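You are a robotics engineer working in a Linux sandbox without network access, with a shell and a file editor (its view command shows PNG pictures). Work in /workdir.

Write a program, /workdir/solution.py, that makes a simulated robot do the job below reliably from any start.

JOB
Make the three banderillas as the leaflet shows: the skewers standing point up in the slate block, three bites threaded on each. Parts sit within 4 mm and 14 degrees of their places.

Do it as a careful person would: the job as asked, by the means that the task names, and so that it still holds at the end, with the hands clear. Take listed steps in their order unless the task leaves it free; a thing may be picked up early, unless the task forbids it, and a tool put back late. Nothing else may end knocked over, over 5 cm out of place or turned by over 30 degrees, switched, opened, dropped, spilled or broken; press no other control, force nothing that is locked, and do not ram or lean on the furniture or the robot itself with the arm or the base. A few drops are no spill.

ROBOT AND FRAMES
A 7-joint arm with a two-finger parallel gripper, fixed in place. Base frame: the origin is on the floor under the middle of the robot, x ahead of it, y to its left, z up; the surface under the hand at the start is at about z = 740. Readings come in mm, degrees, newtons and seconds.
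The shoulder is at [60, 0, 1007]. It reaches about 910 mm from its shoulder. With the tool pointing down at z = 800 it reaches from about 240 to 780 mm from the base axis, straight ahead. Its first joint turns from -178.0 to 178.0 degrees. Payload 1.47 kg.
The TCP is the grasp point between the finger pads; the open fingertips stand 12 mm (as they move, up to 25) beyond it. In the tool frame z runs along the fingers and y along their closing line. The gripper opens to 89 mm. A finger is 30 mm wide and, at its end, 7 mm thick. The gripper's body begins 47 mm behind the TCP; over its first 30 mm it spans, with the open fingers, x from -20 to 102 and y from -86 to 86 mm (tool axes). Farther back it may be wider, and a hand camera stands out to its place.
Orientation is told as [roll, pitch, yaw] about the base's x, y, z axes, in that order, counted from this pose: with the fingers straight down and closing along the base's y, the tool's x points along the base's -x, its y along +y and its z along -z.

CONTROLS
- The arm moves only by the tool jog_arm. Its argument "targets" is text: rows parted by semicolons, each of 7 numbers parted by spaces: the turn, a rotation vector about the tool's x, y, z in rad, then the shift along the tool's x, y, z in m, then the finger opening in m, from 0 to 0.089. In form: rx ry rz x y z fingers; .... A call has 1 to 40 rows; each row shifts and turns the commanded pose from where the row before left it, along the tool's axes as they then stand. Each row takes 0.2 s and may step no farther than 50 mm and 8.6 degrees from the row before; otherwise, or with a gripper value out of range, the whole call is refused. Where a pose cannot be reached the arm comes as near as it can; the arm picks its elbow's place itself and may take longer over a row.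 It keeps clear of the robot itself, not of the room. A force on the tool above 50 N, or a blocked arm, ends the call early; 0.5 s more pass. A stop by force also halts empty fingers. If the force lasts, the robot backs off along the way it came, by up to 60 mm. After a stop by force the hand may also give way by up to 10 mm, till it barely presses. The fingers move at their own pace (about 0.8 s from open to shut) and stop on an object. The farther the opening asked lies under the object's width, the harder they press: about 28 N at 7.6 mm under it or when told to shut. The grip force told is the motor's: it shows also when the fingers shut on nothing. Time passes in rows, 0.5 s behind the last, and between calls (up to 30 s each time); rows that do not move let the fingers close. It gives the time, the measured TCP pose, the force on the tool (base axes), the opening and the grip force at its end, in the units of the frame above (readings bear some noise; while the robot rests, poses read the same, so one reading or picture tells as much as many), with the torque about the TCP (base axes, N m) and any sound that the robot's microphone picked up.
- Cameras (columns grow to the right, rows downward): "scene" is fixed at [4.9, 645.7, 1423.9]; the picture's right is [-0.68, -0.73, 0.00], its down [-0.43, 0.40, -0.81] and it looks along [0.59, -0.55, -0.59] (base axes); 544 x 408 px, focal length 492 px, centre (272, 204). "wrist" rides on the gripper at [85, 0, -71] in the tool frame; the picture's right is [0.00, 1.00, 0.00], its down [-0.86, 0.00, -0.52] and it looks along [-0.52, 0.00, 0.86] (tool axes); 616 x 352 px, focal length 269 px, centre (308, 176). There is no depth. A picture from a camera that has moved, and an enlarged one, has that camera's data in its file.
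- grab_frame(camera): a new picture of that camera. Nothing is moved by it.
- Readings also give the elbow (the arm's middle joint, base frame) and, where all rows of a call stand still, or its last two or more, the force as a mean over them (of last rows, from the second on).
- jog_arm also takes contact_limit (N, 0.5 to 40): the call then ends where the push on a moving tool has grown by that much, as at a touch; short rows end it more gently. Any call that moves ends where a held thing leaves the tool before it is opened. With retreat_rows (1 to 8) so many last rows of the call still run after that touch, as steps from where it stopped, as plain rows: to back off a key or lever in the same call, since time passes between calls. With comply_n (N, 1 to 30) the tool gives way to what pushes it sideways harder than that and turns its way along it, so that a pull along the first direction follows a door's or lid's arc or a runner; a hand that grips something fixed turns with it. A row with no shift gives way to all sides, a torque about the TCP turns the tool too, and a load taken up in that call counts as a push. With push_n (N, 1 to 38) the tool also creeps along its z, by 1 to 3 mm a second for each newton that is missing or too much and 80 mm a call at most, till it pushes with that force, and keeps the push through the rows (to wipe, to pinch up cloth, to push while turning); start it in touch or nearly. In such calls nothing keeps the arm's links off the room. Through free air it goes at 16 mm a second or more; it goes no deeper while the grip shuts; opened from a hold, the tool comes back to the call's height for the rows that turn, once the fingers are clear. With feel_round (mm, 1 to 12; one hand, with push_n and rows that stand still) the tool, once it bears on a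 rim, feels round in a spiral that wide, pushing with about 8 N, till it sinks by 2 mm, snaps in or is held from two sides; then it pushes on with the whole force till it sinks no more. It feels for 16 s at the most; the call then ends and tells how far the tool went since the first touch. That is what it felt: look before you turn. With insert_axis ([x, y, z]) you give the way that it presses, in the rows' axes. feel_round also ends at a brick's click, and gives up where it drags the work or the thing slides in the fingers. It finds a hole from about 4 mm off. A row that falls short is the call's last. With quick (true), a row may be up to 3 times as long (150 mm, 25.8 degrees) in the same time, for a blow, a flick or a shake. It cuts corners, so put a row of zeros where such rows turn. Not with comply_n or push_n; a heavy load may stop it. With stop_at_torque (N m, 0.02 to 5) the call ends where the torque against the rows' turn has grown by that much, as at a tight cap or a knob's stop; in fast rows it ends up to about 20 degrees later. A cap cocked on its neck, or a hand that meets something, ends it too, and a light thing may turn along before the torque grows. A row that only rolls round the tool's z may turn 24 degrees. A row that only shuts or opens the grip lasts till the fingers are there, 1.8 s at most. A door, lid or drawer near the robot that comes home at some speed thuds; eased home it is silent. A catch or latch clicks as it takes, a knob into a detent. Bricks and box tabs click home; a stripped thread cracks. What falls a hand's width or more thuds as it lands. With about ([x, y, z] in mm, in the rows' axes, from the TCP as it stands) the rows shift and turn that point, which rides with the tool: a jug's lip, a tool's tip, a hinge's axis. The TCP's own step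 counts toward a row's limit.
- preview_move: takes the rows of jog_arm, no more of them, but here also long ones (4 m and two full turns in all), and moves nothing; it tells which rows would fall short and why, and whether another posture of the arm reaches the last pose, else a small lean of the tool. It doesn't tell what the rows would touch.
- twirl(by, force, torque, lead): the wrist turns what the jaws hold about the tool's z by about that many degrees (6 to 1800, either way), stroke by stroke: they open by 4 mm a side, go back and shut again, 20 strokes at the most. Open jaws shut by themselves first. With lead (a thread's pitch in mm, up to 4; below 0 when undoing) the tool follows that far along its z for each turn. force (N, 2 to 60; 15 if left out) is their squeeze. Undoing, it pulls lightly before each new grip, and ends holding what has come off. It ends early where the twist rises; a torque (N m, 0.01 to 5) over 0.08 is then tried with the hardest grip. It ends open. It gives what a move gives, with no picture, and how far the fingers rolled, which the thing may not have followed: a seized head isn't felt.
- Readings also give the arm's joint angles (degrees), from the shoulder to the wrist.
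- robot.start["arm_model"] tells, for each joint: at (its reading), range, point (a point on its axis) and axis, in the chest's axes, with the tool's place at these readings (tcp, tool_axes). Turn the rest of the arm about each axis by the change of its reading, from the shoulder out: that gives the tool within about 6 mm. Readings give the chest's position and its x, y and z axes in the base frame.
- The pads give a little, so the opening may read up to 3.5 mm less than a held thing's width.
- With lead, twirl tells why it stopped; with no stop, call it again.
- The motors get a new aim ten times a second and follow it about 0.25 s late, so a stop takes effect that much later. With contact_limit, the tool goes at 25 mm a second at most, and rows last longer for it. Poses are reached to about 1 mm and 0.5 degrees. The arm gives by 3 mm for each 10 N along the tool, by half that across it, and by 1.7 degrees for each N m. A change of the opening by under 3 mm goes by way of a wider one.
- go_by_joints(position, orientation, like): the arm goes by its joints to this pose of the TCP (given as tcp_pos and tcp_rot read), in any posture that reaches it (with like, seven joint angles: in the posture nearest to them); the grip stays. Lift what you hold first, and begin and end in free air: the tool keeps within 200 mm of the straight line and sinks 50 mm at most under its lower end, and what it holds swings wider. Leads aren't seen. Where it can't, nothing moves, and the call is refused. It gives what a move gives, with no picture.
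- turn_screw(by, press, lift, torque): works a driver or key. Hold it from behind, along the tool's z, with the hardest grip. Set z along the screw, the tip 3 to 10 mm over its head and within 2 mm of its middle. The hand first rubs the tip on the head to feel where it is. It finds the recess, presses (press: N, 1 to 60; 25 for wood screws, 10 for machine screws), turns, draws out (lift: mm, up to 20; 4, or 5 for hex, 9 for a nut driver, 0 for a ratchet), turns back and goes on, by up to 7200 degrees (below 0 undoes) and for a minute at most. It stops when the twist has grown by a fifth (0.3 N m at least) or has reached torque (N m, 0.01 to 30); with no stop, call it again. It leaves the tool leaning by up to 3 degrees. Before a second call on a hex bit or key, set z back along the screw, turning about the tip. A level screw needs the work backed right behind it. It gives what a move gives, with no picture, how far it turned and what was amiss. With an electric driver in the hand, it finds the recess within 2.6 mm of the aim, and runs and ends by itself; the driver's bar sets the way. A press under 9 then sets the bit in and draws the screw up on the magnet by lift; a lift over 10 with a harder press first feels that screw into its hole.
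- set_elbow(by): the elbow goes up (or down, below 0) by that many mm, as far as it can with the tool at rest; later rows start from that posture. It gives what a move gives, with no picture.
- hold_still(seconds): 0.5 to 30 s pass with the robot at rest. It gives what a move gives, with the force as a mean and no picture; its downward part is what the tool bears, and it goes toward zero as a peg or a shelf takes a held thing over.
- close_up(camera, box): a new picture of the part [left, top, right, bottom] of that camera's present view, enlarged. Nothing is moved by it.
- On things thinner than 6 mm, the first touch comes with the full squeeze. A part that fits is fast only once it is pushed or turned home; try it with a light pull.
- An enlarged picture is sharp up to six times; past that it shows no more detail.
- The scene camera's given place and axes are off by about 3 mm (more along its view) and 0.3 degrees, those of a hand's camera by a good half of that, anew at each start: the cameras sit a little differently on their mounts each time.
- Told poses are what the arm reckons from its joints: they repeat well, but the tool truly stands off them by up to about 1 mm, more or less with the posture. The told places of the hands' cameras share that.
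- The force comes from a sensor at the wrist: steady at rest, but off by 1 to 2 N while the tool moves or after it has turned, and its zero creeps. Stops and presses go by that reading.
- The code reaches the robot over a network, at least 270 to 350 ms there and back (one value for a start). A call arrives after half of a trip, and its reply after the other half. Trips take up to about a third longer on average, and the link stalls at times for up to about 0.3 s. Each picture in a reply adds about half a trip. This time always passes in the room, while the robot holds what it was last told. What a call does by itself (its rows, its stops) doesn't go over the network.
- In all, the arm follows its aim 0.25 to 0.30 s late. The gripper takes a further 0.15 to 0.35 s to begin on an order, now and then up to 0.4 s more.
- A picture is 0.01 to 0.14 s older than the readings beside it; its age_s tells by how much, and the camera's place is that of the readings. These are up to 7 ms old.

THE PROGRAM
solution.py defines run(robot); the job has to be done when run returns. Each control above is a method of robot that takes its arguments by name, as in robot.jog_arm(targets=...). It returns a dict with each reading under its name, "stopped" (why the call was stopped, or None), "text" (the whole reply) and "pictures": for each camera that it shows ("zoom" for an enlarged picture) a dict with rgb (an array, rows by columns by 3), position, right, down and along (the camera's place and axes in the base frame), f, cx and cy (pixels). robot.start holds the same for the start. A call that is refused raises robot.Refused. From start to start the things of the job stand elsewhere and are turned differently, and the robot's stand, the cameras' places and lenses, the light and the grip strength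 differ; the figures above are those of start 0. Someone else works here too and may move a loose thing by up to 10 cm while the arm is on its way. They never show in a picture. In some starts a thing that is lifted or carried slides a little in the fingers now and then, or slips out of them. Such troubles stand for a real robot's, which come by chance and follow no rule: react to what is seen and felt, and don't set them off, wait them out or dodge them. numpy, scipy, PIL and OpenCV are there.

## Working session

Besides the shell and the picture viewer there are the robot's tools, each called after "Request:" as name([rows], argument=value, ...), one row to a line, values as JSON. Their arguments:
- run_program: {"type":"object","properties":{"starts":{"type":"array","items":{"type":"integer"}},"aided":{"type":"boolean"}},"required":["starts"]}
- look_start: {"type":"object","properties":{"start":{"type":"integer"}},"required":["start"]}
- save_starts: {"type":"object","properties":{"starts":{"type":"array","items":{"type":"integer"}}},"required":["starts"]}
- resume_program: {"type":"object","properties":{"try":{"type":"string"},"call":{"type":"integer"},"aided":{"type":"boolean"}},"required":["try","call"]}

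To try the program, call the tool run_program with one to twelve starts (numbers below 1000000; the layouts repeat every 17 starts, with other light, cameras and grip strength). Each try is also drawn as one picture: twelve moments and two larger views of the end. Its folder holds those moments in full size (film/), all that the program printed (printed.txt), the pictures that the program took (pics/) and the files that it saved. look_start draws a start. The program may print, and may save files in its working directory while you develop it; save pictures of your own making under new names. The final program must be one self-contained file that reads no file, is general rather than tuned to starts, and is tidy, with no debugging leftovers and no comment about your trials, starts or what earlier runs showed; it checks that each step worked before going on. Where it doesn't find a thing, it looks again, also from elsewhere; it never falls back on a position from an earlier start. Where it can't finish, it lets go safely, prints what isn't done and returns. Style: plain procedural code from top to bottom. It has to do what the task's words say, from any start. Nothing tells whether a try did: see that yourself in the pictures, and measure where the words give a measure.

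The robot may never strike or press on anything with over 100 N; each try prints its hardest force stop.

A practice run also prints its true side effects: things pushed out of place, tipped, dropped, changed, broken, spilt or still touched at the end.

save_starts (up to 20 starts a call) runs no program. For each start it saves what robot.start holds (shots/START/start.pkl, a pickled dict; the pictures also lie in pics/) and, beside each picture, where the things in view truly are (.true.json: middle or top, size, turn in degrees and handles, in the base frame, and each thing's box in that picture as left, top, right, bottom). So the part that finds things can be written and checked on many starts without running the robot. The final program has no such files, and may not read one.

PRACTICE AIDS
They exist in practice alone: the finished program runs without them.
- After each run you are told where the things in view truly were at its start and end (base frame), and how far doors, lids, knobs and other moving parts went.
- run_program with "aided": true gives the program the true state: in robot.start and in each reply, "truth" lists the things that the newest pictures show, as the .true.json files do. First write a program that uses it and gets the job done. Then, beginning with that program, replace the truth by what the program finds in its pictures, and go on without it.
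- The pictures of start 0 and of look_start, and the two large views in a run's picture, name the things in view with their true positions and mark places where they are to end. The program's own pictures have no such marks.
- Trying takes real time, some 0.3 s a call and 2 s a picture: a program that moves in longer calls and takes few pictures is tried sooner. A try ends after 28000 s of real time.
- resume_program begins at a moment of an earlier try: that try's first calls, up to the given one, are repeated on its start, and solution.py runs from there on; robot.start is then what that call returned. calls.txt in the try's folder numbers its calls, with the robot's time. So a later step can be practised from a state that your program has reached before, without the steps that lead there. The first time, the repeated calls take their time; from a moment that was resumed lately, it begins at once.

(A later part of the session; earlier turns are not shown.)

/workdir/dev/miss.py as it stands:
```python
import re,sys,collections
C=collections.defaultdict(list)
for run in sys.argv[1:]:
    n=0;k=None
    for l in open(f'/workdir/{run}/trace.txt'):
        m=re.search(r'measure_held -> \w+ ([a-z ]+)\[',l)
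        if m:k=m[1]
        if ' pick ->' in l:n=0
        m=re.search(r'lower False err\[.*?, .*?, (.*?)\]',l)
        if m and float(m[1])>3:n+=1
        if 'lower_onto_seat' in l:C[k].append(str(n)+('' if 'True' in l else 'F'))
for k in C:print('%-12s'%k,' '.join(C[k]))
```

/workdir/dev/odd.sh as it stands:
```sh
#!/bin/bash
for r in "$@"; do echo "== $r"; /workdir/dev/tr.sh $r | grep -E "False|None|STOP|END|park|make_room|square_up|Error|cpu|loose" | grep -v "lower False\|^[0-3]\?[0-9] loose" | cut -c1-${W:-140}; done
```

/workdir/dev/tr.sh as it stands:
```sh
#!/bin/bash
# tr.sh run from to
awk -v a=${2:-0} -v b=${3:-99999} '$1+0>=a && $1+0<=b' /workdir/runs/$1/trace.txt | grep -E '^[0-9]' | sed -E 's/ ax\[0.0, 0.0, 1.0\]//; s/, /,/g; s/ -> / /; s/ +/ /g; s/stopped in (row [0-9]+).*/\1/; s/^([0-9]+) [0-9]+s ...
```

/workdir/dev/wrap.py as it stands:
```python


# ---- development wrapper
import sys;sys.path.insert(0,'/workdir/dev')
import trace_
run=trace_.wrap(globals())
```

Request:
run_program(starts=[38,51,52,54,59,60,63,64,65,66], aided=true)

```text
start 38: the program ran to its end; ended at 553 s after 305 calls; force stops 0; side effects: none; picture: runs/028_start38/film.png
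truly, at the start (base frame, mm): slate block middle [520.0, 277.0, 756.0], turned -88.0 degrees; skewer middle [682.0, 503.0, 746.0], turned 95.0 degrees; cheese cube middle [687.0, 293.0, 750.0], turned -21.0 degrees; cherry pepper middle [630.0, 299.0, 750.0], turned -54.0 degrees; green olive middle [485.0, 494.0, 763.0], turned -116.0 degrees; skewer middle [760.0, -26.0, 746.0], turned 102.0 degrees; chorizo piece middle [504.0, 16.0, 759.0], turned -114.0 degrees; cocktail onion middle [444.0, 215.0, 749.0], turned -7.0 degrees; black olive middle [694.0, 244.0, 751.0], turned 163.0 degrees; skewer middle [694.0, -43.0, 746.0], turned 112.0 degrees; cheese cube middle [642.0, 185.0, 750.0], turned 135.0 degrees; cherry pepper middle [726.0, -67.0, 750.0], turned -49.0 degrees; green olive middle [765.0, 137.0, 753.0], turned -121.0 degrees; small board middle [539.0, -9.0, 745.0], turned -101.0 degrees
truly, at the end (base frame, mm): slate block middle [520.0, 277.0, 756.0], turned -88.0 degrees; skewer middle [524.0, 197.0, 814.0], turned 2.0 degrees; cheese cube middle [524.0, 197.0, 798.0], turned 2.0 degrees; cherry pepper middle [518.0, 357.0, 818.0], turned -3.0 degrees; green olive middle [519.0, 356.0, 842.0], turned -115.0 degrees; skewer middle [520.0, 277.0, 814.0], turned 1.0 degrees; chorizo piece middle [520.0, 276.0, 797.0], turned -89.0 degrees; cocktail onion middle [521.0, 276.0, 815.0], turned 27.0 degrees; black olive middle [521.0, 276.0, 836.0], turned 162.0 degrees; skewer middle [518.0, 357.0, 814.0], turned 2.0 degrees; cheese cube middle [518.0, 356.0, 798.0], turned 92.0 degrees; cherry pepper middle [524.0, 196.0, 818.0], turned -36.0 degrees; green olive middle [524.0, 196.0, 842.0], turned -132.0 degrees; small board middle [538.0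, 525.0, 745.0], turned -83.0 degrees; small board middle [539.0, -9.0, 745.0], turned -101.0 degrees

start 51: the program ran to its end; ended at 581 s after 296 calls; force stops 0; side effects: none; picture: runs/028_start51/film.png
truly, at the start (base frame, mm): slate block middle [412.0, 88.0, 756.0], turned 147.0 degrees; skewer middle [665.0, 248.0, 746.0], turned 87.0 degrees; cheese cube middle [671.0, 378.0, 750.0], turned 39.0 degrees; cherry pepper middle [458.0, 381.0, 760.0], turned 58.0 degrees; green olive middle [582.0, 116.0, 753.0], turned -57.0 degrees; skewer middle [755.0, -63.0, 746.0], turned 111.0 degrees; chorizo piece middle [888.0, -94.0, 749.0], turned 174.0 degrees; cocktail onion middle [711.0, 191.0, 749.0], turned 10.0 degrees; black olive middle [660.0, -332.0, 751.0], turned -42.0 degrees; skewer middle [709.0, -227.0, 746.0], turned 82.0 degrees; cheese cube middle [616.0, 51.0, 750.0], turned 89.0 degrees; cherry pepper middle [492.0, -94.0, 750.0], turned 55.0 degrees; green olive middle [534.0, -343.0, 753.0], turned 166.0 degrees; small board middle [595.0, -180.0, 745.0], turned -90.0 degrees
truly, at the end (base frame, mm): slate block middle [412.0, 88.0, 756.0], turned 147.0 degrees; skewer middle [344.0, 131.0, 814.0], turned -125.0 degrees; cheese cube middle [479.0, 44.0, 798.0], turned 57.0 degrees; cherry pepper middle [479.0, 45.0, 818.0], turned 162.0 degrees; green olive middle [344.0, 132.0, 842.0], turned -56.0 degrees; skewer middle [412.0, 88.0, 814.0], turned -123.0 degrees; chorizo piece middle [411.0, 88.0, 797.0], turned 70.0 degrees; cocktail onion middle [411.0, 88.0, 815.0], turned -34.0 degrees; black olive middle [412.0, 87.0, 836.0], turned -122.0 degrees; skewer middle [479.0, 45.0, 814.0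], turned -123.0 degrees; cheese cube middle [344.0, 132.0, 798.0], turned 57.0 degrees; cherry pepper middle [343.0, 132.0, 818.0], turned 63.0 degrees; green olive middle [479.0, 45.0, 842.0], turned 178.0 degrees; small board middle [495.0, 344.0, 745.0], turned -109.0 degrees

start 52: the program ran to its end; ended at 616 s after 328 calls; force stops 0; side effects: none; picture: runs/028_start52/film.png
truly, at the start (base frame, mm): slate block middle [597.0, 128.0, 756.0], turned -25.0 degrees; skewer middle [698.0, 437.0, 746.0], turned 74.0 degrees; cheese cube middle [396.0, 193.0, 750.0], turned -130.0 degrees; cherry pepper middle [535.0, 506.0, 760.0], turned 13.0 degrees; green olive middle [360.0, 323.0, 753.0], turned -108.0 degrees; skewer middle [810.0, -1.0, 746.0], turned 88.0 degrees; chorizo piece middle [624.0, 286.0, 749.0], turned 27.0 degrees; cocktail onion middle [425.0, 252.0, 749.0], turned 46.0 degrees; black olive middle [742.0, 249.0, 751.0], turned 9.0 degrees; skewer middle [699.0, -116.0, 746.0], turned 74.0 degrees; cheese cube middle [885.0, -5.0, 750.0], turned 12.0 degrees; cherry pepper middle [703.0, -15.0, 750.0], turned -117.0 degrees; green olive middle [495.0, 298.0, 753.0], turned -148.0 degrees
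truly, at the end (base frame, mm): slate block middle [597.0, 128.0, 756.0], turned -25.0 degrees; skewer middle [670.0, 94.0, 814.0], turned 65.0 degrees; cheese cube middle [526.0, 162.0, 798.0], turned -26.0 degrees; cherry pepper middle [671.0, 93.0, 818.0], turned 27.0 degrees; green olive middle [525.0, 162.0, 842.0], turned -147.0 degrees; skewer middle [597.0, 128.0, 814.0], turned 64.0 degrees; chorizo piece middle [597.0, 128.0, 797.0], turned 61.0 degrees; cocktail onion middle [598.0, 128.0, 815.0], turned 17.0 degrees; black olive middle [597.0, 128.0, 836.0], turned 4.0 degrees; skewer middle [526.0, 162.0, 814.0], turned 65.0 degrees; cheese cube middle [670.0, 94.0, 798.0], turned 65.0 degrees; cherry pepper middle [525.0, 162.0, 818.0], turned -50.0 degrees; green olive middle [671.0, 93.0, 842.0], turned -133.0 degrees; small board middle [595.0, -80.0, 745.0], turned -90.0 degrees

start 54: the program ran to its end; ended at 578 s after 293 calls; force stops 0; side effects: none; picture: runs/028_start54/film.png
truly, at the start (base frame, mm): slate block middle [548.0, -29.0, 756.0], turned -99.0 degrees; skewer middle [699.0, 242.0, 746.0], turned 85.0 degrees; cheese cube middle [692.0, 9.0, 750.0], turned -2.0 degrees; cherry pepper middle [754.0, 198.0, 750.0], turned 157.0 degrees; green olive middle [434.0, 62.0, 753.0], turned 58.0 degrees; skewer middle [751.0, -218.0, 746.0], turned 81.0 degrees; chorizo piece middle [644.0, 35.0, 749.0], turned -125.0 degrees; cocktail onion middle [729.0, 55.0, 749.0], turned -85.0 degrees; black olive middle [659.0, -73.0, 751.0], turned 30.0 degrees; skewer middle [670.0, -345.0, 746.0], turned 83.0 degrees; cheese cube middle [636.0, -305.0, 751.0], turned 139.0 degrees; cherry pepper middle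 [742.0, -87.0, 750.0], turned -53.0 degrees; green olive middle [721.0, -216.0, 750.0], turned 9.0 degrees; small board middle [539.0, -303.0, 745.0], turned -67.0 degrees
truly, at the end (base frame, mm): slate block middle [548.0, -29.0, 756.0], turned -99.0 degrees; skewer middle [548.0, -29.0, 814.0], turned -99.0 degrees; cheese cube middle [560.0, 50.0, 798.0], turned -99.0 degrees; cherry pepper middle [536.0, -107.0, 818.0], turned 147.0 degrees; green olive middle [559.0, 50.0, 842.0], turned 78.0 degrees; skewer middle [536.0, -108.0, 814.0], turned -99.0 degrees; chorizo piece middle [547.0, -29.0, 797.0], turned -56.0 degrees; cocktail onion middle [548.0, -29.0, 815.0], turned -34.0 degrees; black olive middle [548.0, -29.0, 836.0], turned 89.0 degrees; skewer middle [560.0, 50.0, 814.0], turned -99.0 degrees; cheese cube middle [536.0, -109.0, 798.0], turned -9.0 degrees; cherry pepper middle [561.0, 51.0, 818.0], turned -1.0 degrees; green olive middle [535.0, -108.0, 842.0], turned -49.0 degrees; small board middle [595.0, 240.0, 745.0], turned -90.0 degrees; small board middle [539.0, -303.0, 745.0], turned -67.0 degrees; leaflet middle [891.0, -7.0, 873.0], turned -89.0 degrees

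start 59: the program ran to its end; ended at 629 s after 319 calls; force stops 0; side effects: none; picture: runs/028_start59/film.png
truly, at the start (base frame, mm): slate block middle [445.0, 49.0, 756.0], turned -95.0 degrees; skewer middle [700.0, 278.0, 746.0], turned 100.0 degrees; cheese cube middle [610.0, 240.0, 750.0], turned -171.0 degrees; cherry pepper middle [573.0, 411.0, 760.0], turned 109.0 degrees; green olive middle [461.0, 385.0, 753.0], turned -34.0 degrees; skewer middle [812.0, -88.0, 746.0], turned 121.0 degrees; chorizo piece middle [791.0, 47.0, 749.0], turned -39.0 degrees; cocktail onion middle [634.0, 376.0, 759.0], turned 51.0 degrees; black olive middle [507.0, -175.0, 749.0], turned 83.0 degrees; skewer middle [709.0, -71.0, 746.0], turned 102.0 degrees; cheese cube middle [717.0, 99.0, 750.0], turned 114.0 degrees; cherry pepper middle [605.0, 101.0, 750.0], turned -166.0 degrees; green olive middle [726.0, 153.0, 753.0], turned 24.0 degrees; small board middle [593.0, -110.0, 745.0], turned -88.0 degrees
truly, at the end (base frame, mm): slate block middle [445.0, 49.0, 756.0], turned -95.0 degrees; skewer middle [438.0, -30.0, 814.0], turned -95.0 degrees; cheese cube middle [453.0, 129.0, 798.0], turned 175.0 degrees; cherry pepper middle [438.0, -30.0, 818.0], turned 84.0 degrees; green olive middle [453.0, 130.0, 842.0], turned -49.0 degrees; skewer middle [453.0, 129.0, 814.0], turned 175.0 degrees; chorizo piece middle [446.0, 50.0, 797.0], turned -68.0 degrees; cocktail onion middle [446.0, 49.0, 815.0], turned -12.0 degrees; black olive middle [444.0, 49.0, 836.0], turned 165.0 degrees; skewer middle [445.0, 49.0, 814.0], turned 175.0 degrees; cheese cube middle [438.0, -31.0, 798.0], turned -95.0 degrees; cherry pepper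 middle [453.0, 129.0, 818.0], turned -116.0 degrees; green olive middle [438.0, -31.0, 842.0], turned 65.0 degrees; small board middle [593.0, -110.0, 745.0], turned -88.0 degrees

start 60: the program ran to its end; ended at 675 s after 347 calls; force stops 0; side effects: none; picture: runs/028_start60/film.png
truly, at the start (base frame, mm): slate block middle [453.0, 137.0, 756.0], turned -65.0 degrees; skewer middle [736.0, 332.0, 746.0], turned 79.0 degrees; cheese cube middle [484.0, 401.0, 760.0], turned -150.0 degrees; cherry pepper middle [418.0, 436.0, 750.0], turned 180.0 degrees; green olive middle [665.0, 301.0, 753.0], turned 142.0 degrees; skewer middle [782.0, -154.0, 746.0], turned 104.0 degrees; chorizo piece middle [486.0, -96.0, 749.0], turned 35.0 degrees; cocktail onion middle [728.0, 148.0, 749.0], turned 176.0 degrees; black olive middle [853.0, -102.0, 751.0], turned -13.0 degrees; skewer middle [719.0, -68.0, 746.0], turned 88.0 degrees; cheese cube middle [754.0, -152.0, 751.0], turned 155.0 degrees; cherry pepper middle [641.0, -276.0, 750.0], turned 43.0 degrees; green olive middle [692.0, -153.0, 750.0], turned 161.0 degrees; small board middle [595.0, -130.0, 745.0], turned -90.0 degrees
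truly, at the end (base frame, mm): slate block middle [453.0, 137.0, 756.0], turned -65.0 degrees; skewer middle [487.0, 64.0, 814.0], turned -65.0 degrees; cheese cube middle [419.0, 211.0, 798.0], turned 115.0 degrees; cherry pepper middle [419.0, 210.0, 818.0], turned 143.0 degrees; green olive middle [487.0, 63.0, 842.0], turned 122.0 degrees; skewer middle [420.0, 210.0, 814.0], turned -65.0 degrees; chorizo piece middle [453.0, 137.0, 797.0], turned 32.0 degrees; cocktail onion middle [454.0, 137.0, 815.0], turned 167.0 degrees; black olive middle [453.0, 137.0, 836.0], turned 37.0 degrees; skewer middle [453.0, 138.0, 814.0], turned -65.0 degrees; cheese cube middle [487.0, 65.0, 798.0], turned 25.0 degrees; cherry pepper middle [488.0, 64.0, 818.0], turned 37.0 degrees; green olive middle [419.0, 209.0, 842.0], turned 104.0 degrees; small board middle [595.0, -130.0, 745.0], turned -90.0 degrees

start 63: the program ran to its end; ended at 610 s after 307 calls; force stops 0; side effects: none; picture: runs/028_start63/film.png
truly, at the start (base frame, mm): slate block middle [519.0, 73.0, 756.0], turned -85.0 degrees; skewer middle [715.0, 269.0, 746.0], turned 90.0 degrees; cheese cube middle [736.0, 164.0, 750.0], turned 103.0 degrees; cherry pepper middle [464.0, 307.0, 750.0], turned -120.0 degrees; green olive middle [558.0, 457.0, 750.0], turned -174.0 degrees; skewer middle [827.0, -163.0, 746.0], turned 82.0 degrees; chorizo piece middle [363.0, -29.0, 749.0], turned -129.0 degrees; cocktail onion middle [548.0, 322.0, 759.0], turned 20.0 degrees; black olive middle [618.0, 141.0, 751.0], turned 93.0 degrees; skewer middle [709.0, -157.0, 746.0], turned 83.0 degrees; cheese cube middle [476.0, -160.0, 750.0], turned 176.0 degrees; cherry pepper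 middle [776.0, -70.0, 750.0], turned -41.0 degrees; green olive middle [543.0, -158.0, 763.0], turned -98.0 degrees; small board middle [606.0, 337.0, 745.0], turned -93.0 degrees
truly, at the end (base frame, mm): slate block middle [519.0, 73.0, 756.0], turned -85.0 degrees; skewer middle [512.0, 152.0, 814.0], turned -85.0 degrees; cheese cube middle [526.0, -7.0, 798.0], turned -174.0 degrees; cherry pepper middle [512.0, 153.0, 818.0], turned -149.0 degrees; green olive middle [527.0, -7.0, 842.0], turned 10.0 degrees; skewer middle [519.0, 73.0, 814.0], turned -85.0 degrees; chorizo piece middle [519.0, 72.0, 797.0], turned -49.0 degrees; cocktail onion middle [519.0, 73.0, 815.0], turned -31.0 degrees; black olive middle [519.0, 72.0, 836.0], turned 148.0 degrees; skewer middle [526.0, -7.0, 814.0], turned 95.0 degrees; cheese cube middle [512.0, 152.0, 798.0], turned 95.0 degrees; cherry pepper middle [526.0, -7.0, 818.0], turned -14.0 degrees; green olive middle [511.0, 153.0, 842.0], turned -134.0 degrees; small board middle [606.0, 337.0, 745.0], turned -93.0 degrees

start 64: the program ran to its end; ended at 627 s after 312 calls; force stops 0; side effects: none; picture: runs/028_start64/film.png
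truly, at the start (base frame, mm): slate block middle [558.0, 121.0, 756.0], turned -170.0 degrees; skewer middle [671.0, 466.0, 746.0], turned 73.0 degrees; cheese cube middle [473.0, 239.0, 750.0], turned 143.0 degrees; cherry pepper middle [572.0, 458.0, 760.0], turned -46.0 degrees; green olive middle [659.0, 259.0, 753.0], turned 72.0 degrees; skewer middle [767.0, -72.0, 746.0], turned 93.0 degrees; chorizo piece middle [718.0, -72.0, 753.0], turned 89.0 degrees; cocktail onion middle [617.0, 332.0, 749.0], turned -170.0 degrees; black olive middle [719.0, 92.0, 751.0], turned 19.0 degrees; skewer middle [690.0, -98.0, 746.0], turned 101.0 degrees; cheese cube middle [619.0, -130.0, 760.0], turned -118.0 degrees; cherry pepper middle [566.0, -150.0, 760.0], turned 50.0 degrees; green olive middle [718.0, -105.0, 753.0], turned 103.0 degrees; small board middle [532.0, -77.0, 745.0], turned -66.0 degrees
truly, at the end (base frame, mm): slate block middle [558.0, 121.0, 756.0], turned -170.0 degrees; skewer middle [558.0, 120.0, 814.0], turned -80.0 degrees; cheese cube middle [637.0, 135.0, 798.0], turned 100.0 degrees; cherry pepper middle [479.0, 108.0, 818.0], turned 50.0 degrees; green olive middle [637.0, 135.0, 842.0], turned 54.0 degrees; skewer middle [637.0, 134.0, 814.0], turned -80.0 degrees; chorizo piece middle [559.0, 120.0, 797.0], turned 29.0 degrees; cocktail onion middle [558.0, 121.0, 815.0], turned -103.0 degrees; black olive middle [558.0, 121.0, 836.0], turned 16.0 degrees; skewer middle [479.0, 107.0, 814.0], turned -80.0 degrees; cheese cube middle [480.0, 108.0, 798.0], turned -81.0 degrees; cherry pepper middle [638.0, 134.0, 818.0], turned 43.0 degrees; green olive middle [479.0, 106.0, 842.0], turned 123.0 degrees; small board middle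 [507.0, 490.0, 745.0], turned -62.0 degrees; leaflet middle [895.0, 237.0, 873.0], turned -91.0 degrees; small board middle [532.0, -77.0, 745.0], turned -66.0 degrees

start 65: the program ran to its end; ended at 603 s after 323 calls; force stops 0; side effects: none; picture: runs/028_start65/film.png
truly, at the start (base frame, mm): slate block middle [491.0, 281.0, 756.0], turned -101.0 degrees; skewer middle [700.0, 520.0, 746.0], turned 99.0 degrees; cheese cube middle [660.0, 398.0, 750.0], turned -79.0 degrees; cherry pepper middle [606.0, 170.0, 750.0], turned -124.0 degrees; green olive middle [335.0, 318.0, 753.0], turned -7.0 degrees; skewer middle [766.0, 18.0, 746.0], turned 108.0 degrees; chorizo piece middle [680.0, 236.0, 749.0], turned -75.0 degrees; cocktail onion middle [452.0, 474.0, 749.0], turned 60.0 degrees; black olive middle [857.0, 8.0, 751.0], turned 109.0 degrees; skewer middle [702.0, -42.0, 746.0], turned 105.0 degrees; cheese cube middle [643.0, 330.0, 750.0], turned -54.0 degrees; cherry pepper middle [667.0, -73.0, 750.0], turned 83.0 degrees; green olive middle [646.0, 52.0, 763.0], turned -105.0 degrees; small board middle [578.0, 11.0, 745.0], turned -102.0 degrees
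truly, at the end (base frame, mm): slate block middle [491.0, 281.0, 756.0], turned -101.0 degrees; skewer middle [507.0, 360.0, 814.0], turned -11.0 degrees; cheese cube middle [476.0, 202.0, 798.0], turned 169.0 degrees; cherry pepper middle [507.0, 360.0, 818.0], turned -156.0 degrees; green olive middle [507.0, 360.0, 842.0], turned -1.0 degrees; skewer middle [476.0, 202.0, 814.0], turned -11.0 degrees; chorizo piece middle [492.0, 282.0, 797.0], turned -57.0 degrees; cocktail onion middle [492.0, 282.0, 815.0], turned 12.0 degrees; black olive middle [492.0, 282.0, 836.0], turned 72.0 degrees; skewer middle [492.0, 281.0, 814.0], turned -11.0 degrees; cheese cube middle [507.0, 360.0, 798.0], turned -11.0 degrees; cherry pepper middle [476.0, 201.0, 818.0], turned 57.0 degrees; green olive middle [476.0, 203.0, 842.0], turned -69.0 degrees; small board middle [517.0, 592.0, 745.0], turned -101.0 degrees; small board middle [578.0, 11.0, 745.0], turned -102.0 degrees

start 66: the program ran to its end; ended at 607 s after 325 calls; force stops 0; side effects: none; picture: runs/028_start66/film.png
truly, at the start (base frame, mm): slate block middle [604.0, 16.0, 756.0], turned -1.0 degrees; skewer middle [740.0, 250.0, 746.0], turned 72.0 degrees; cheese cube middle [466.0, 251.0, 750.0], turned -70.0 degrees; cherry pepper middle [625.0, 323.0, 760.0], turned -115.0 degrees; green olive middle [760.0, 245.0, 750.0], turned 73.0 degrees; skewer middle [768.0, -118.0, 746.0], turned 86.0 degrees; chorizo piece middle [594.0, 164.0, 749.0], turned 73.0 degrees; cocktail onion middle [389.0, 91.0, 749.0], turned -165.0 degrees; black olive middle [594.0, 120.0, 751.0], turned 176.0 degrees; skewer middle [703.0, -122.0, 746.0], turned 76.0 degrees; cheese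 cube middle [723.0, 114.0, 750.0], turned -108.0 degrees; cherry pepper middle [846.0, -123.0, 750.0], turned 51.0 degrees; green olive middle [461.0, -120.0, 753.0], turned -110.0 degrees; small board middle [595.0, -180.0, 745.0], turned -90.0 degrees
truly, at the end (base frame, mm): slate block middle [604.0, 16.0, 756.0], turned -1.0 degrees; skewer middle [684.0, 14.0, 814.0], turned -91.0 degrees; cheese cube middle [524.0, 18.0, 798.0], turned -92.0 degrees; cherry pepper middle [524.0, 20.0, 818.0], turned -121.0 degrees; green olive middle [684.0, 14.0, 842.0], turned 22.0 degrees; skewer middle [604.0, 16.0, 814.0], turned -91.0 degrees; chorizo piece middle [604.0, 17.0, 797.0], turned 71.0 degrees; cocktail onion middle [604.0, 16.0, 815.0], turned -167.0 degrees; black olive middle [604.0, 17.0, 836.0], turned -126.0 degrees; skewer middle [524.0, 19.0, 814.0], turned -92.0 degrees; cheese cube middle [683.0, 14.0, 798.0], turned 178.0 degrees; cherry pepper middle [684.0, 14.0, 818.0], turned 110.0 degrees; green olive middle [524.0, 19.0, 842.0], turned -103.0 degrees; small board middle [595.0, -180.0, 745.0], turned -90.0 degrees; leaflet middle [902.0, 160.0, 873.0], turned -88.0 degrees
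```

```bash
cd /workdir && ls runs | tail -15 && for r in $(ls runs | grep '^028'); do echo "== $r"; dev/odd.sh $r | head -30; done
```

```text
026_start5
027_start34
027_start38
027_start41
027_start44
028_start38
028_start51
028_start52
028_start54
028_start59
028_start60
028_start63
028_start64
028_start65
028_start66
== 028_start38
== 028_start38
305 END built [4,4,4] cpu 41
== 028_start51
== 028_start51
226 unwind None 
250 unwind None 
296 END built [4,4,4] cpu 48
== 028_start52
== 028_start52
111 STOP [667.9,87.5,910.9] F[0.0,0.2,0.8] row 7
125 STOP [668.0,86.5,879.6] F[0.2,-0.5,-0.4] row 8
133 loose +che(390,190) oni(420,250) - zooms 2
230 pick False w37.7
230 add_part[2,1] False
233 loose +oni(420,320) -oni(420,250) zooms 1
233 add_part[2,1] False
256 follow_route False q[49,-16,-15,148,-9,21,6] plan[27,20,0,145,-24,-27,9]
259 unwind None 
281 unwind None 
328 END built [4,4,4] cpu 45
== 028_start54
== 028_start54
293 END built [4,4,4] cpu 43
== 028_start59
== 028_start59
30 plan_pick {cost=4.99 p=[791.4,-54.3,769.0] R=(y-58 t15 r0) above=[-1,60,0,55,-15,58,-115] opening=26.00 direct=False} 
39 plan_parking {p=[453.2,275.3,769.7] R=(y-145 t17 r0) above=[35,26,0,107,0,64,0]} 
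43 park None 
43 add_part[0,0] False
163 unwind None 
207 unwind None 
272 unwind None 
319 END built [4,4,4] cpu 56
== 028_start60
== 028_start60
54 plan_pick {cost=5.23 p=[771.8,-116.0,768.2] R=(y-75 t10 r0) above=[-6,61,-1,50,-10,65,-107] opening=26.00 direct=False} 
63 plan_parking {p=[623.8,205.2,769.0] R=(y155 t12 r0) above=[17,42,0,82,9,65,38]} 
67 park None 
67 add_part[0,1] False
168 unwind None 
213 unwind None 
238 unwind None 
245 pick False w37.3
245 add_part[2,1] False
248 loose +oni(690,100) -oni(730,150) zooms 1
248 add_part[2,1] False
251 plan_pick {cost=1.47 p=[691.4,95.7,769.8] R=(y-118 t-40 r0) above=[0,36,1,102,62,39,-110] opening=37.00 direct=True} cpu5
294 plan_pick {cost=2.24 p=[690.9,-154.2,770.0] R=(y70 t25 r0) above=[-21,46,0,78,29,60,72] opening=30.40 direct=True} cpu5
304 update_slate False slate[453.2,135.9,756.1] yaw114 ma0.95
308 seen_seated None 
310 seen_seated None 
314 update_slate False slate[453.3,135.8,755.7] yaw114 ma0.83
347 END built [4,4,4] cpu 62
== 028_start63
== 028_start63
171 pick False w41.3
171 add_part[2,0] False
175 loose +pep(840,-90) -pep(780,-70) zooms 2
175 add_part[2,0] False
261 unwind None 
307 END built [4,4,4] cpu 49
== 028_start64
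== 028_start64
68 plan_pick {cost=6.56 p=[717.9,-71.4,773.2] R=(y-91 t10 r0) above=[-3,47,0,74,-11,59,-86] opening=26.00 direct=False} 
77 measure_held False chorizo[3.6,0.0,19.0] ax[0.0,-1.0,0.0] yaw-89 w18.0 {h=0.17 c=0.00}
77 plan_parking {p=[387.7,-229.4,773.7] R=(y145 t10 r0) above=[-35,8,0,133,0,49,0]} 
81 park None 
81 make_room True 
81 add_part[0,0] False
222 unwind None 
312 END built [4,4,4] cpu 40
== 028_start65
== 028_start65
31 plan_pick {cost=7.81 p=[688.6,551.5,768.6] R=(y-110 t-50 r0) above=[39,69,-1,52,62,27,-79] opening=43.32 direct=False} 
40 plan_parking {p=[453.2,-275.3,771.7] R=(y145 t-51 r0) above=[-35,24,0,157,0,-51,0]} 
44 park None 
44 add_part[0,0] False
64 follow_route False q[91,23,-29,146,83,-54,-13] plan[0,4,0,127,0,23,0]
67 unwind None 
92 unwind None 
255 unwind None 
323 END built [4,4,4] cpu 42
== 028_start66
== 028_start66
153 unwind None 
157 look_closely False chorizo[625.2,326.2,759.0] yaw-1 ma0.46 me0.58
157 add_part[1,1] False
267 pick False w36.8
267 add_part[3,2] False
270 loose +gre(410,-60) -gre(460,-120) zooms 1
270 add_part[3,2] False
295 unwind None 
305 follow_route False q[14,22,-3,142,-4,-24,4] plan[-15,15,2,112,47,60,-113]
308 unwind None 
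325 END built [4,4,4] cpu 43
```

```bash
cd /workdir && wc -l src/*.py && cat dev/build.py && python dev/miss.py runs/028*
```

```text
  204 src/a_head.py
  356 src/b_see.py
  281 src/c_arm.py
  190 src/d_plan.py
  466 src/e_task.py
 1497 total
import glob,sys
src=''.join(open(f).read() for f in sorted(glob.glob('/workdir/src/*.py')))
open('/workdir/dev/prog.py','w').write(src+'\nPARTS=[k for L in LAYERS for k in L]\n')
if 'final' in sys.argv:open('/workdir/solution.py','w').write(src)
if 'dev' in sys.argv:open('/workdir/solution.py','w').write(src+open('/workdir/dev/wrap.py').read())
skewer       0 0 0 0 0 0 0 0 0 0 0 0 0 0 0 0 0 0 0 0 0 0 0 0 0 0 0 0 0 0
cheese       0 0 0 0 2 0 0 0 0 0 0 0 0 0 0 0 0 0 0 0
chorizo      0 0 0 0 0 0 0 0 0 0
pepper       0 0 0 0 0 0 0 0 0 0 0 0 0 0 0 0 0 0 0 0
onion        0 0 0 0 0 0 0 0 0 0
green olive  0 0 0 0 0 0 0 0 0 0 0 0 0 0 0 0 0 0 0 0
black olive  0 0 0 0 0 0 0 0 0 0
```

```bash
cd /workdir && cat src/a_head.py
```

```text
"""Make three banderillas: stand the skewers in the slate block and thread three bites on each.

Lengths are in mm and angles in degrees, in the base frame unless a comment says otherwise.
A thing is a dict of its kind, its middle p and its axes R, with z along its hole or shaft.
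The middle of a skewer is that of its handle.
"""
import itertools

import cv2
import numpy as np
from scipy.spatial import cKDTree
from scipy.spatial.transform import Rotation

# The leaflet's steps: what goes to the block's three holes, layer by layer.
LAYERS = [
    ("skewer", "skewer", "skewer"),
    ("cheese", "chorizo", "cheese"),
    ("pepper", "onion", "pepper"),
    ("green olive", "black olive", "green olive"),
]
KINDS = sorted({kind for layer in LAYERS for kind in layer})

TABLE = 740.0
HOLE_PITCH, HOLE_DEPTH = 80.0, 20.0
POINT = 106.0  # from the middle of a skewer's handle to its point
HOVER = 40.0  # how far over a grip the hand comes and goes

SIZE = {
    "skewer": (12, 12, 36),
    "cheese": (21.8, 21.8, 20),
    "chorizo": (27.7, 27.7, 18),
    "pepper": (27.6, 27.6, 21),
    "onion": (23, 23, 19),
    "green olive": (22.4, 22.4, 26),
    "black olive": (20.3, 20.3, 23),
    "slate": (250, 68, 32),
    "board": (190, 130, 10),
    "leaflet": (193, 420, 265),
}
SQUARE = ("skewer", "cheese", "slate", "board", "leaflet")
BARREL_END = {"pepper": 0.70, "onion": 0.78, "green olive": 0.74, "black olive": 0.76}

# Radius and depth of the edges that show in each bite's hole.
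HOLE_RIMS = {
    "cheese": [(2.3, 0)],
    "chorizo": [(2.2, 1.3)],
    "pepper": [(2.4, 1.5), (3.8, 0)],
    "onion": [(2.2, 1.4)],
    "green olive": [(2.9, 1.5), (4.3, 0)],
    "black olive": [(2.7, 1.5), (4.2, 0)],
}

# Ranges of hue and saturation in log colour ratios, with the light's cast taken out.
COLOUR = {
    "skewer": (60, 73, 0.28, 0.65),
    "cheese": (69, 86, 0.36, 0.80),
    "chorizo": (5, 32, 0.52, 0.85),
    "pepper": (3, 28, 0.85, 2.50),
    "onion": (62, 95, 0.11, 0.30),
    "green olive": (84, 102, 0.45, 1.80),
    "black olive": (-25, 20, 0.09, 0.30),
    "slate": (-180, 180, 0.0, 0.09),
    "board": (-180, 180, 0.0, 0.17),
    "leaflet": (-180, 180, 0.0, 0.17),
    "fingers": (-180, 180, 0.0, 0.12),
}
LIGHT = ("skewer", "cheese", "onion", "board", "leaflet")
WOOD_TONE = np.array([0.30, -0.30])

EYE = np.eye(3)
UP = EYE[2]
DOWNWARD = np.diag([-1.0, 1.0, -1.0])  # the tool's axes at zero roll, pitch and yaw
SHOULDER = np.array([60.0, 0.0, 1007.0])
JOINT_RANGE = np.array([[-165, 165], [-105, 108], [-100, 100], [36, 165], [-150, 150], [-82, 165],
                        [-165, 165]])

# Boxes round the hand on the tool's +y side: palm, body, side box, camera, its stalk, wrist.
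HAND_BOXES = [((-27, 0, -85), (27, 54, -45)), ((-40, 0, -160), (40, 54, -85)),
              ((-56, 0, -135), (-25, 20, -82)), ((66, 0, -100), (108, 17, -54)),
              ((25, 0, -135), (80, 10, -72)), ((-46, 0, -290), (46, 46, -150))]

# The part of the table that is searched, as a grid of cells.
CELL = 2.0
GRID = np.dstack(np.meshgrid(np.arange(200, 1000, CELL), np.arange(-600, 800, CELL)))

S = {}  # the robot, its last readings and what is known about the table


# ---------------------------------------------------------------- geometry

def length(v):
    return np.linalg.norm(v, axis=-1)


def unit(v):
    return v / np.maximum(length(v), 1e-9)[..., None]


def turn(vector):
    """The rotation about a vector by its length in degrees."""
    return cv2.Rodrigues(np.radians(np.asarray(vector, float)))[0]


def turn_vector(R):
    return Rotation.from_matrix(R).as_rotvec(degrees=True)


def heading(v):
    return np.degrees(np.arctan2(v[1], v[0]))


def tool_axes(yaw, tilt, roll=0.0):
    """A tilt under zero puts the camera on top, with the fingers pointing against the yaw."""
    return turn([0, 0, yaw]) @ turn([0, -tilt, 0]) @ turn([roll, 0, 0]) @ DOWNWARD


def thing(kind, p, R):
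    return {"kind": kind, "p": np.asarray(p, float), "R": R}


def carried(held, p, R):
    """Where a thing given in the tool frame is with the tool at p, R."""
    return thing(held["kind"], p + R @ held["p"], R @ held["R"])


def in_tool(part, p, R):
    return thing(part["kind"], (part["p"] - p) @ R, R.T @ part["R"])


def corners(low, high):
    return np.array(list(itertools.product(*zip(low, high))), float)


def circle(radius, z, count=24):
    a = np.linspace(0, 2 * np.pi, count, endpoint=False)
    return np.column_stack([radius * np.cos(a), radius * np.sin(a), np.full(count, z)])


def rectangle(x, y, z, step):
    ends = np.array([[x, y, z], [-x, y, z], [-x, -y, z], [x, -y, z], [x, y, z]])
    return np.vstack([np.linspace(a, b, int(length(b - a) / step) + 1, endpoint=False)
                      for a, b in zip(ends, ends[1:])])


def convex_pieces(kind):
    """Points on the surface of each convex piece of a kind of thing, in its own frame."""
    x, y, z = np.array(SIZE[kind]) / 2
    levels = np.linspace(-1, 1, 9)
    if kind == "leaflet":
        rings = [rectangle(x * (1 - t) / 2, y, z * t, 20) for t in np.linspace(-1, 1, 14)]
    elif kind in ("slate", "board"):
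        rings = [rectangle(x, y, -z, 50), rectangle(x, y, z, 4)]
    elif kind in SQUARE:
        rings = [rectangle(x, y, z * t, 5) for t in levels]
    elif kind == "chorizo":
        rings = [circle(x, (z - 1.3) * t) for t in levels] + [circle(x - 1.3, h) for h in (-z, z)]
    else:
        taper = 1 - BARREL_END[kind] ** 2
        rings = [circle(x * np.sqrt(1 - taper * t * t), z * t) for t in levels]
    pieces = [np.vstack(rings)]
    if kind == "skewer":
        shaft = [circle(1.5, h, 8) for h in np.linspace(z, POINT - 9, 14)]
        pieces.append(np.vstack(shaft + [circle(0.4, POINT, 8)]))
    return pieces


PIECES = {kind: convex_pieces(kind) for kind in SIZE}


def pieces_of(item):
    return [item["p"] + piece @ item["R"].T for piece in item.get("pieces") or PIECES[item["kind"]]]


def points_of(items):
    return np.vstack([np.empty((0, 3))] + [piece for item in items for piece in pieces_of(item)])


def ground(points, margin=0.0):
    """The height of the table, a board or the block under these points."""
    height = np.full(np.shape(points)[:-1], TABLE)
    for slab in S["boards"] + [S["slate"]] if S["slate"] else S["boards"]:
        half = np.array(SIZE[slab["kind"]]) / 2
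        over = (abs((points - slab["p"]) @ slab["R"])[..., :2] < half[:2] + margin).all(-1)
        height = np.where(over, TABLE + 2 * half[2], height)
    return height


def fingertip(opening):
    """How far the fingertips stand beyond the TCP; they swing on 55 mm links."""
    return np.sqrt(55.0 ** 2 - (opening / 2 - 8.9) ** 2) - 30.0


def finger_boxes(inner, outer):
    """Boxes round the finger on the tool's +y side as it moves between two openings."""
    tip, near, far = fingertip(inner), inner / 2, outer / 2
    return [((-15, near, tip - 45), (15, far + 7, tip)),
            ((-9, near + 7, tip - 50), (9, far + 14, tip - 9)),
            ((-17, near + 2, tip - 64), (17, far + 20, tip - 42)),
            ((-16, 8, -75), (16, far + 43, tip - 56))]


def both_sides(boxes):
    return [corners(*box) * [1, side, 1] for box in boxes for side in (1, -1)]
```

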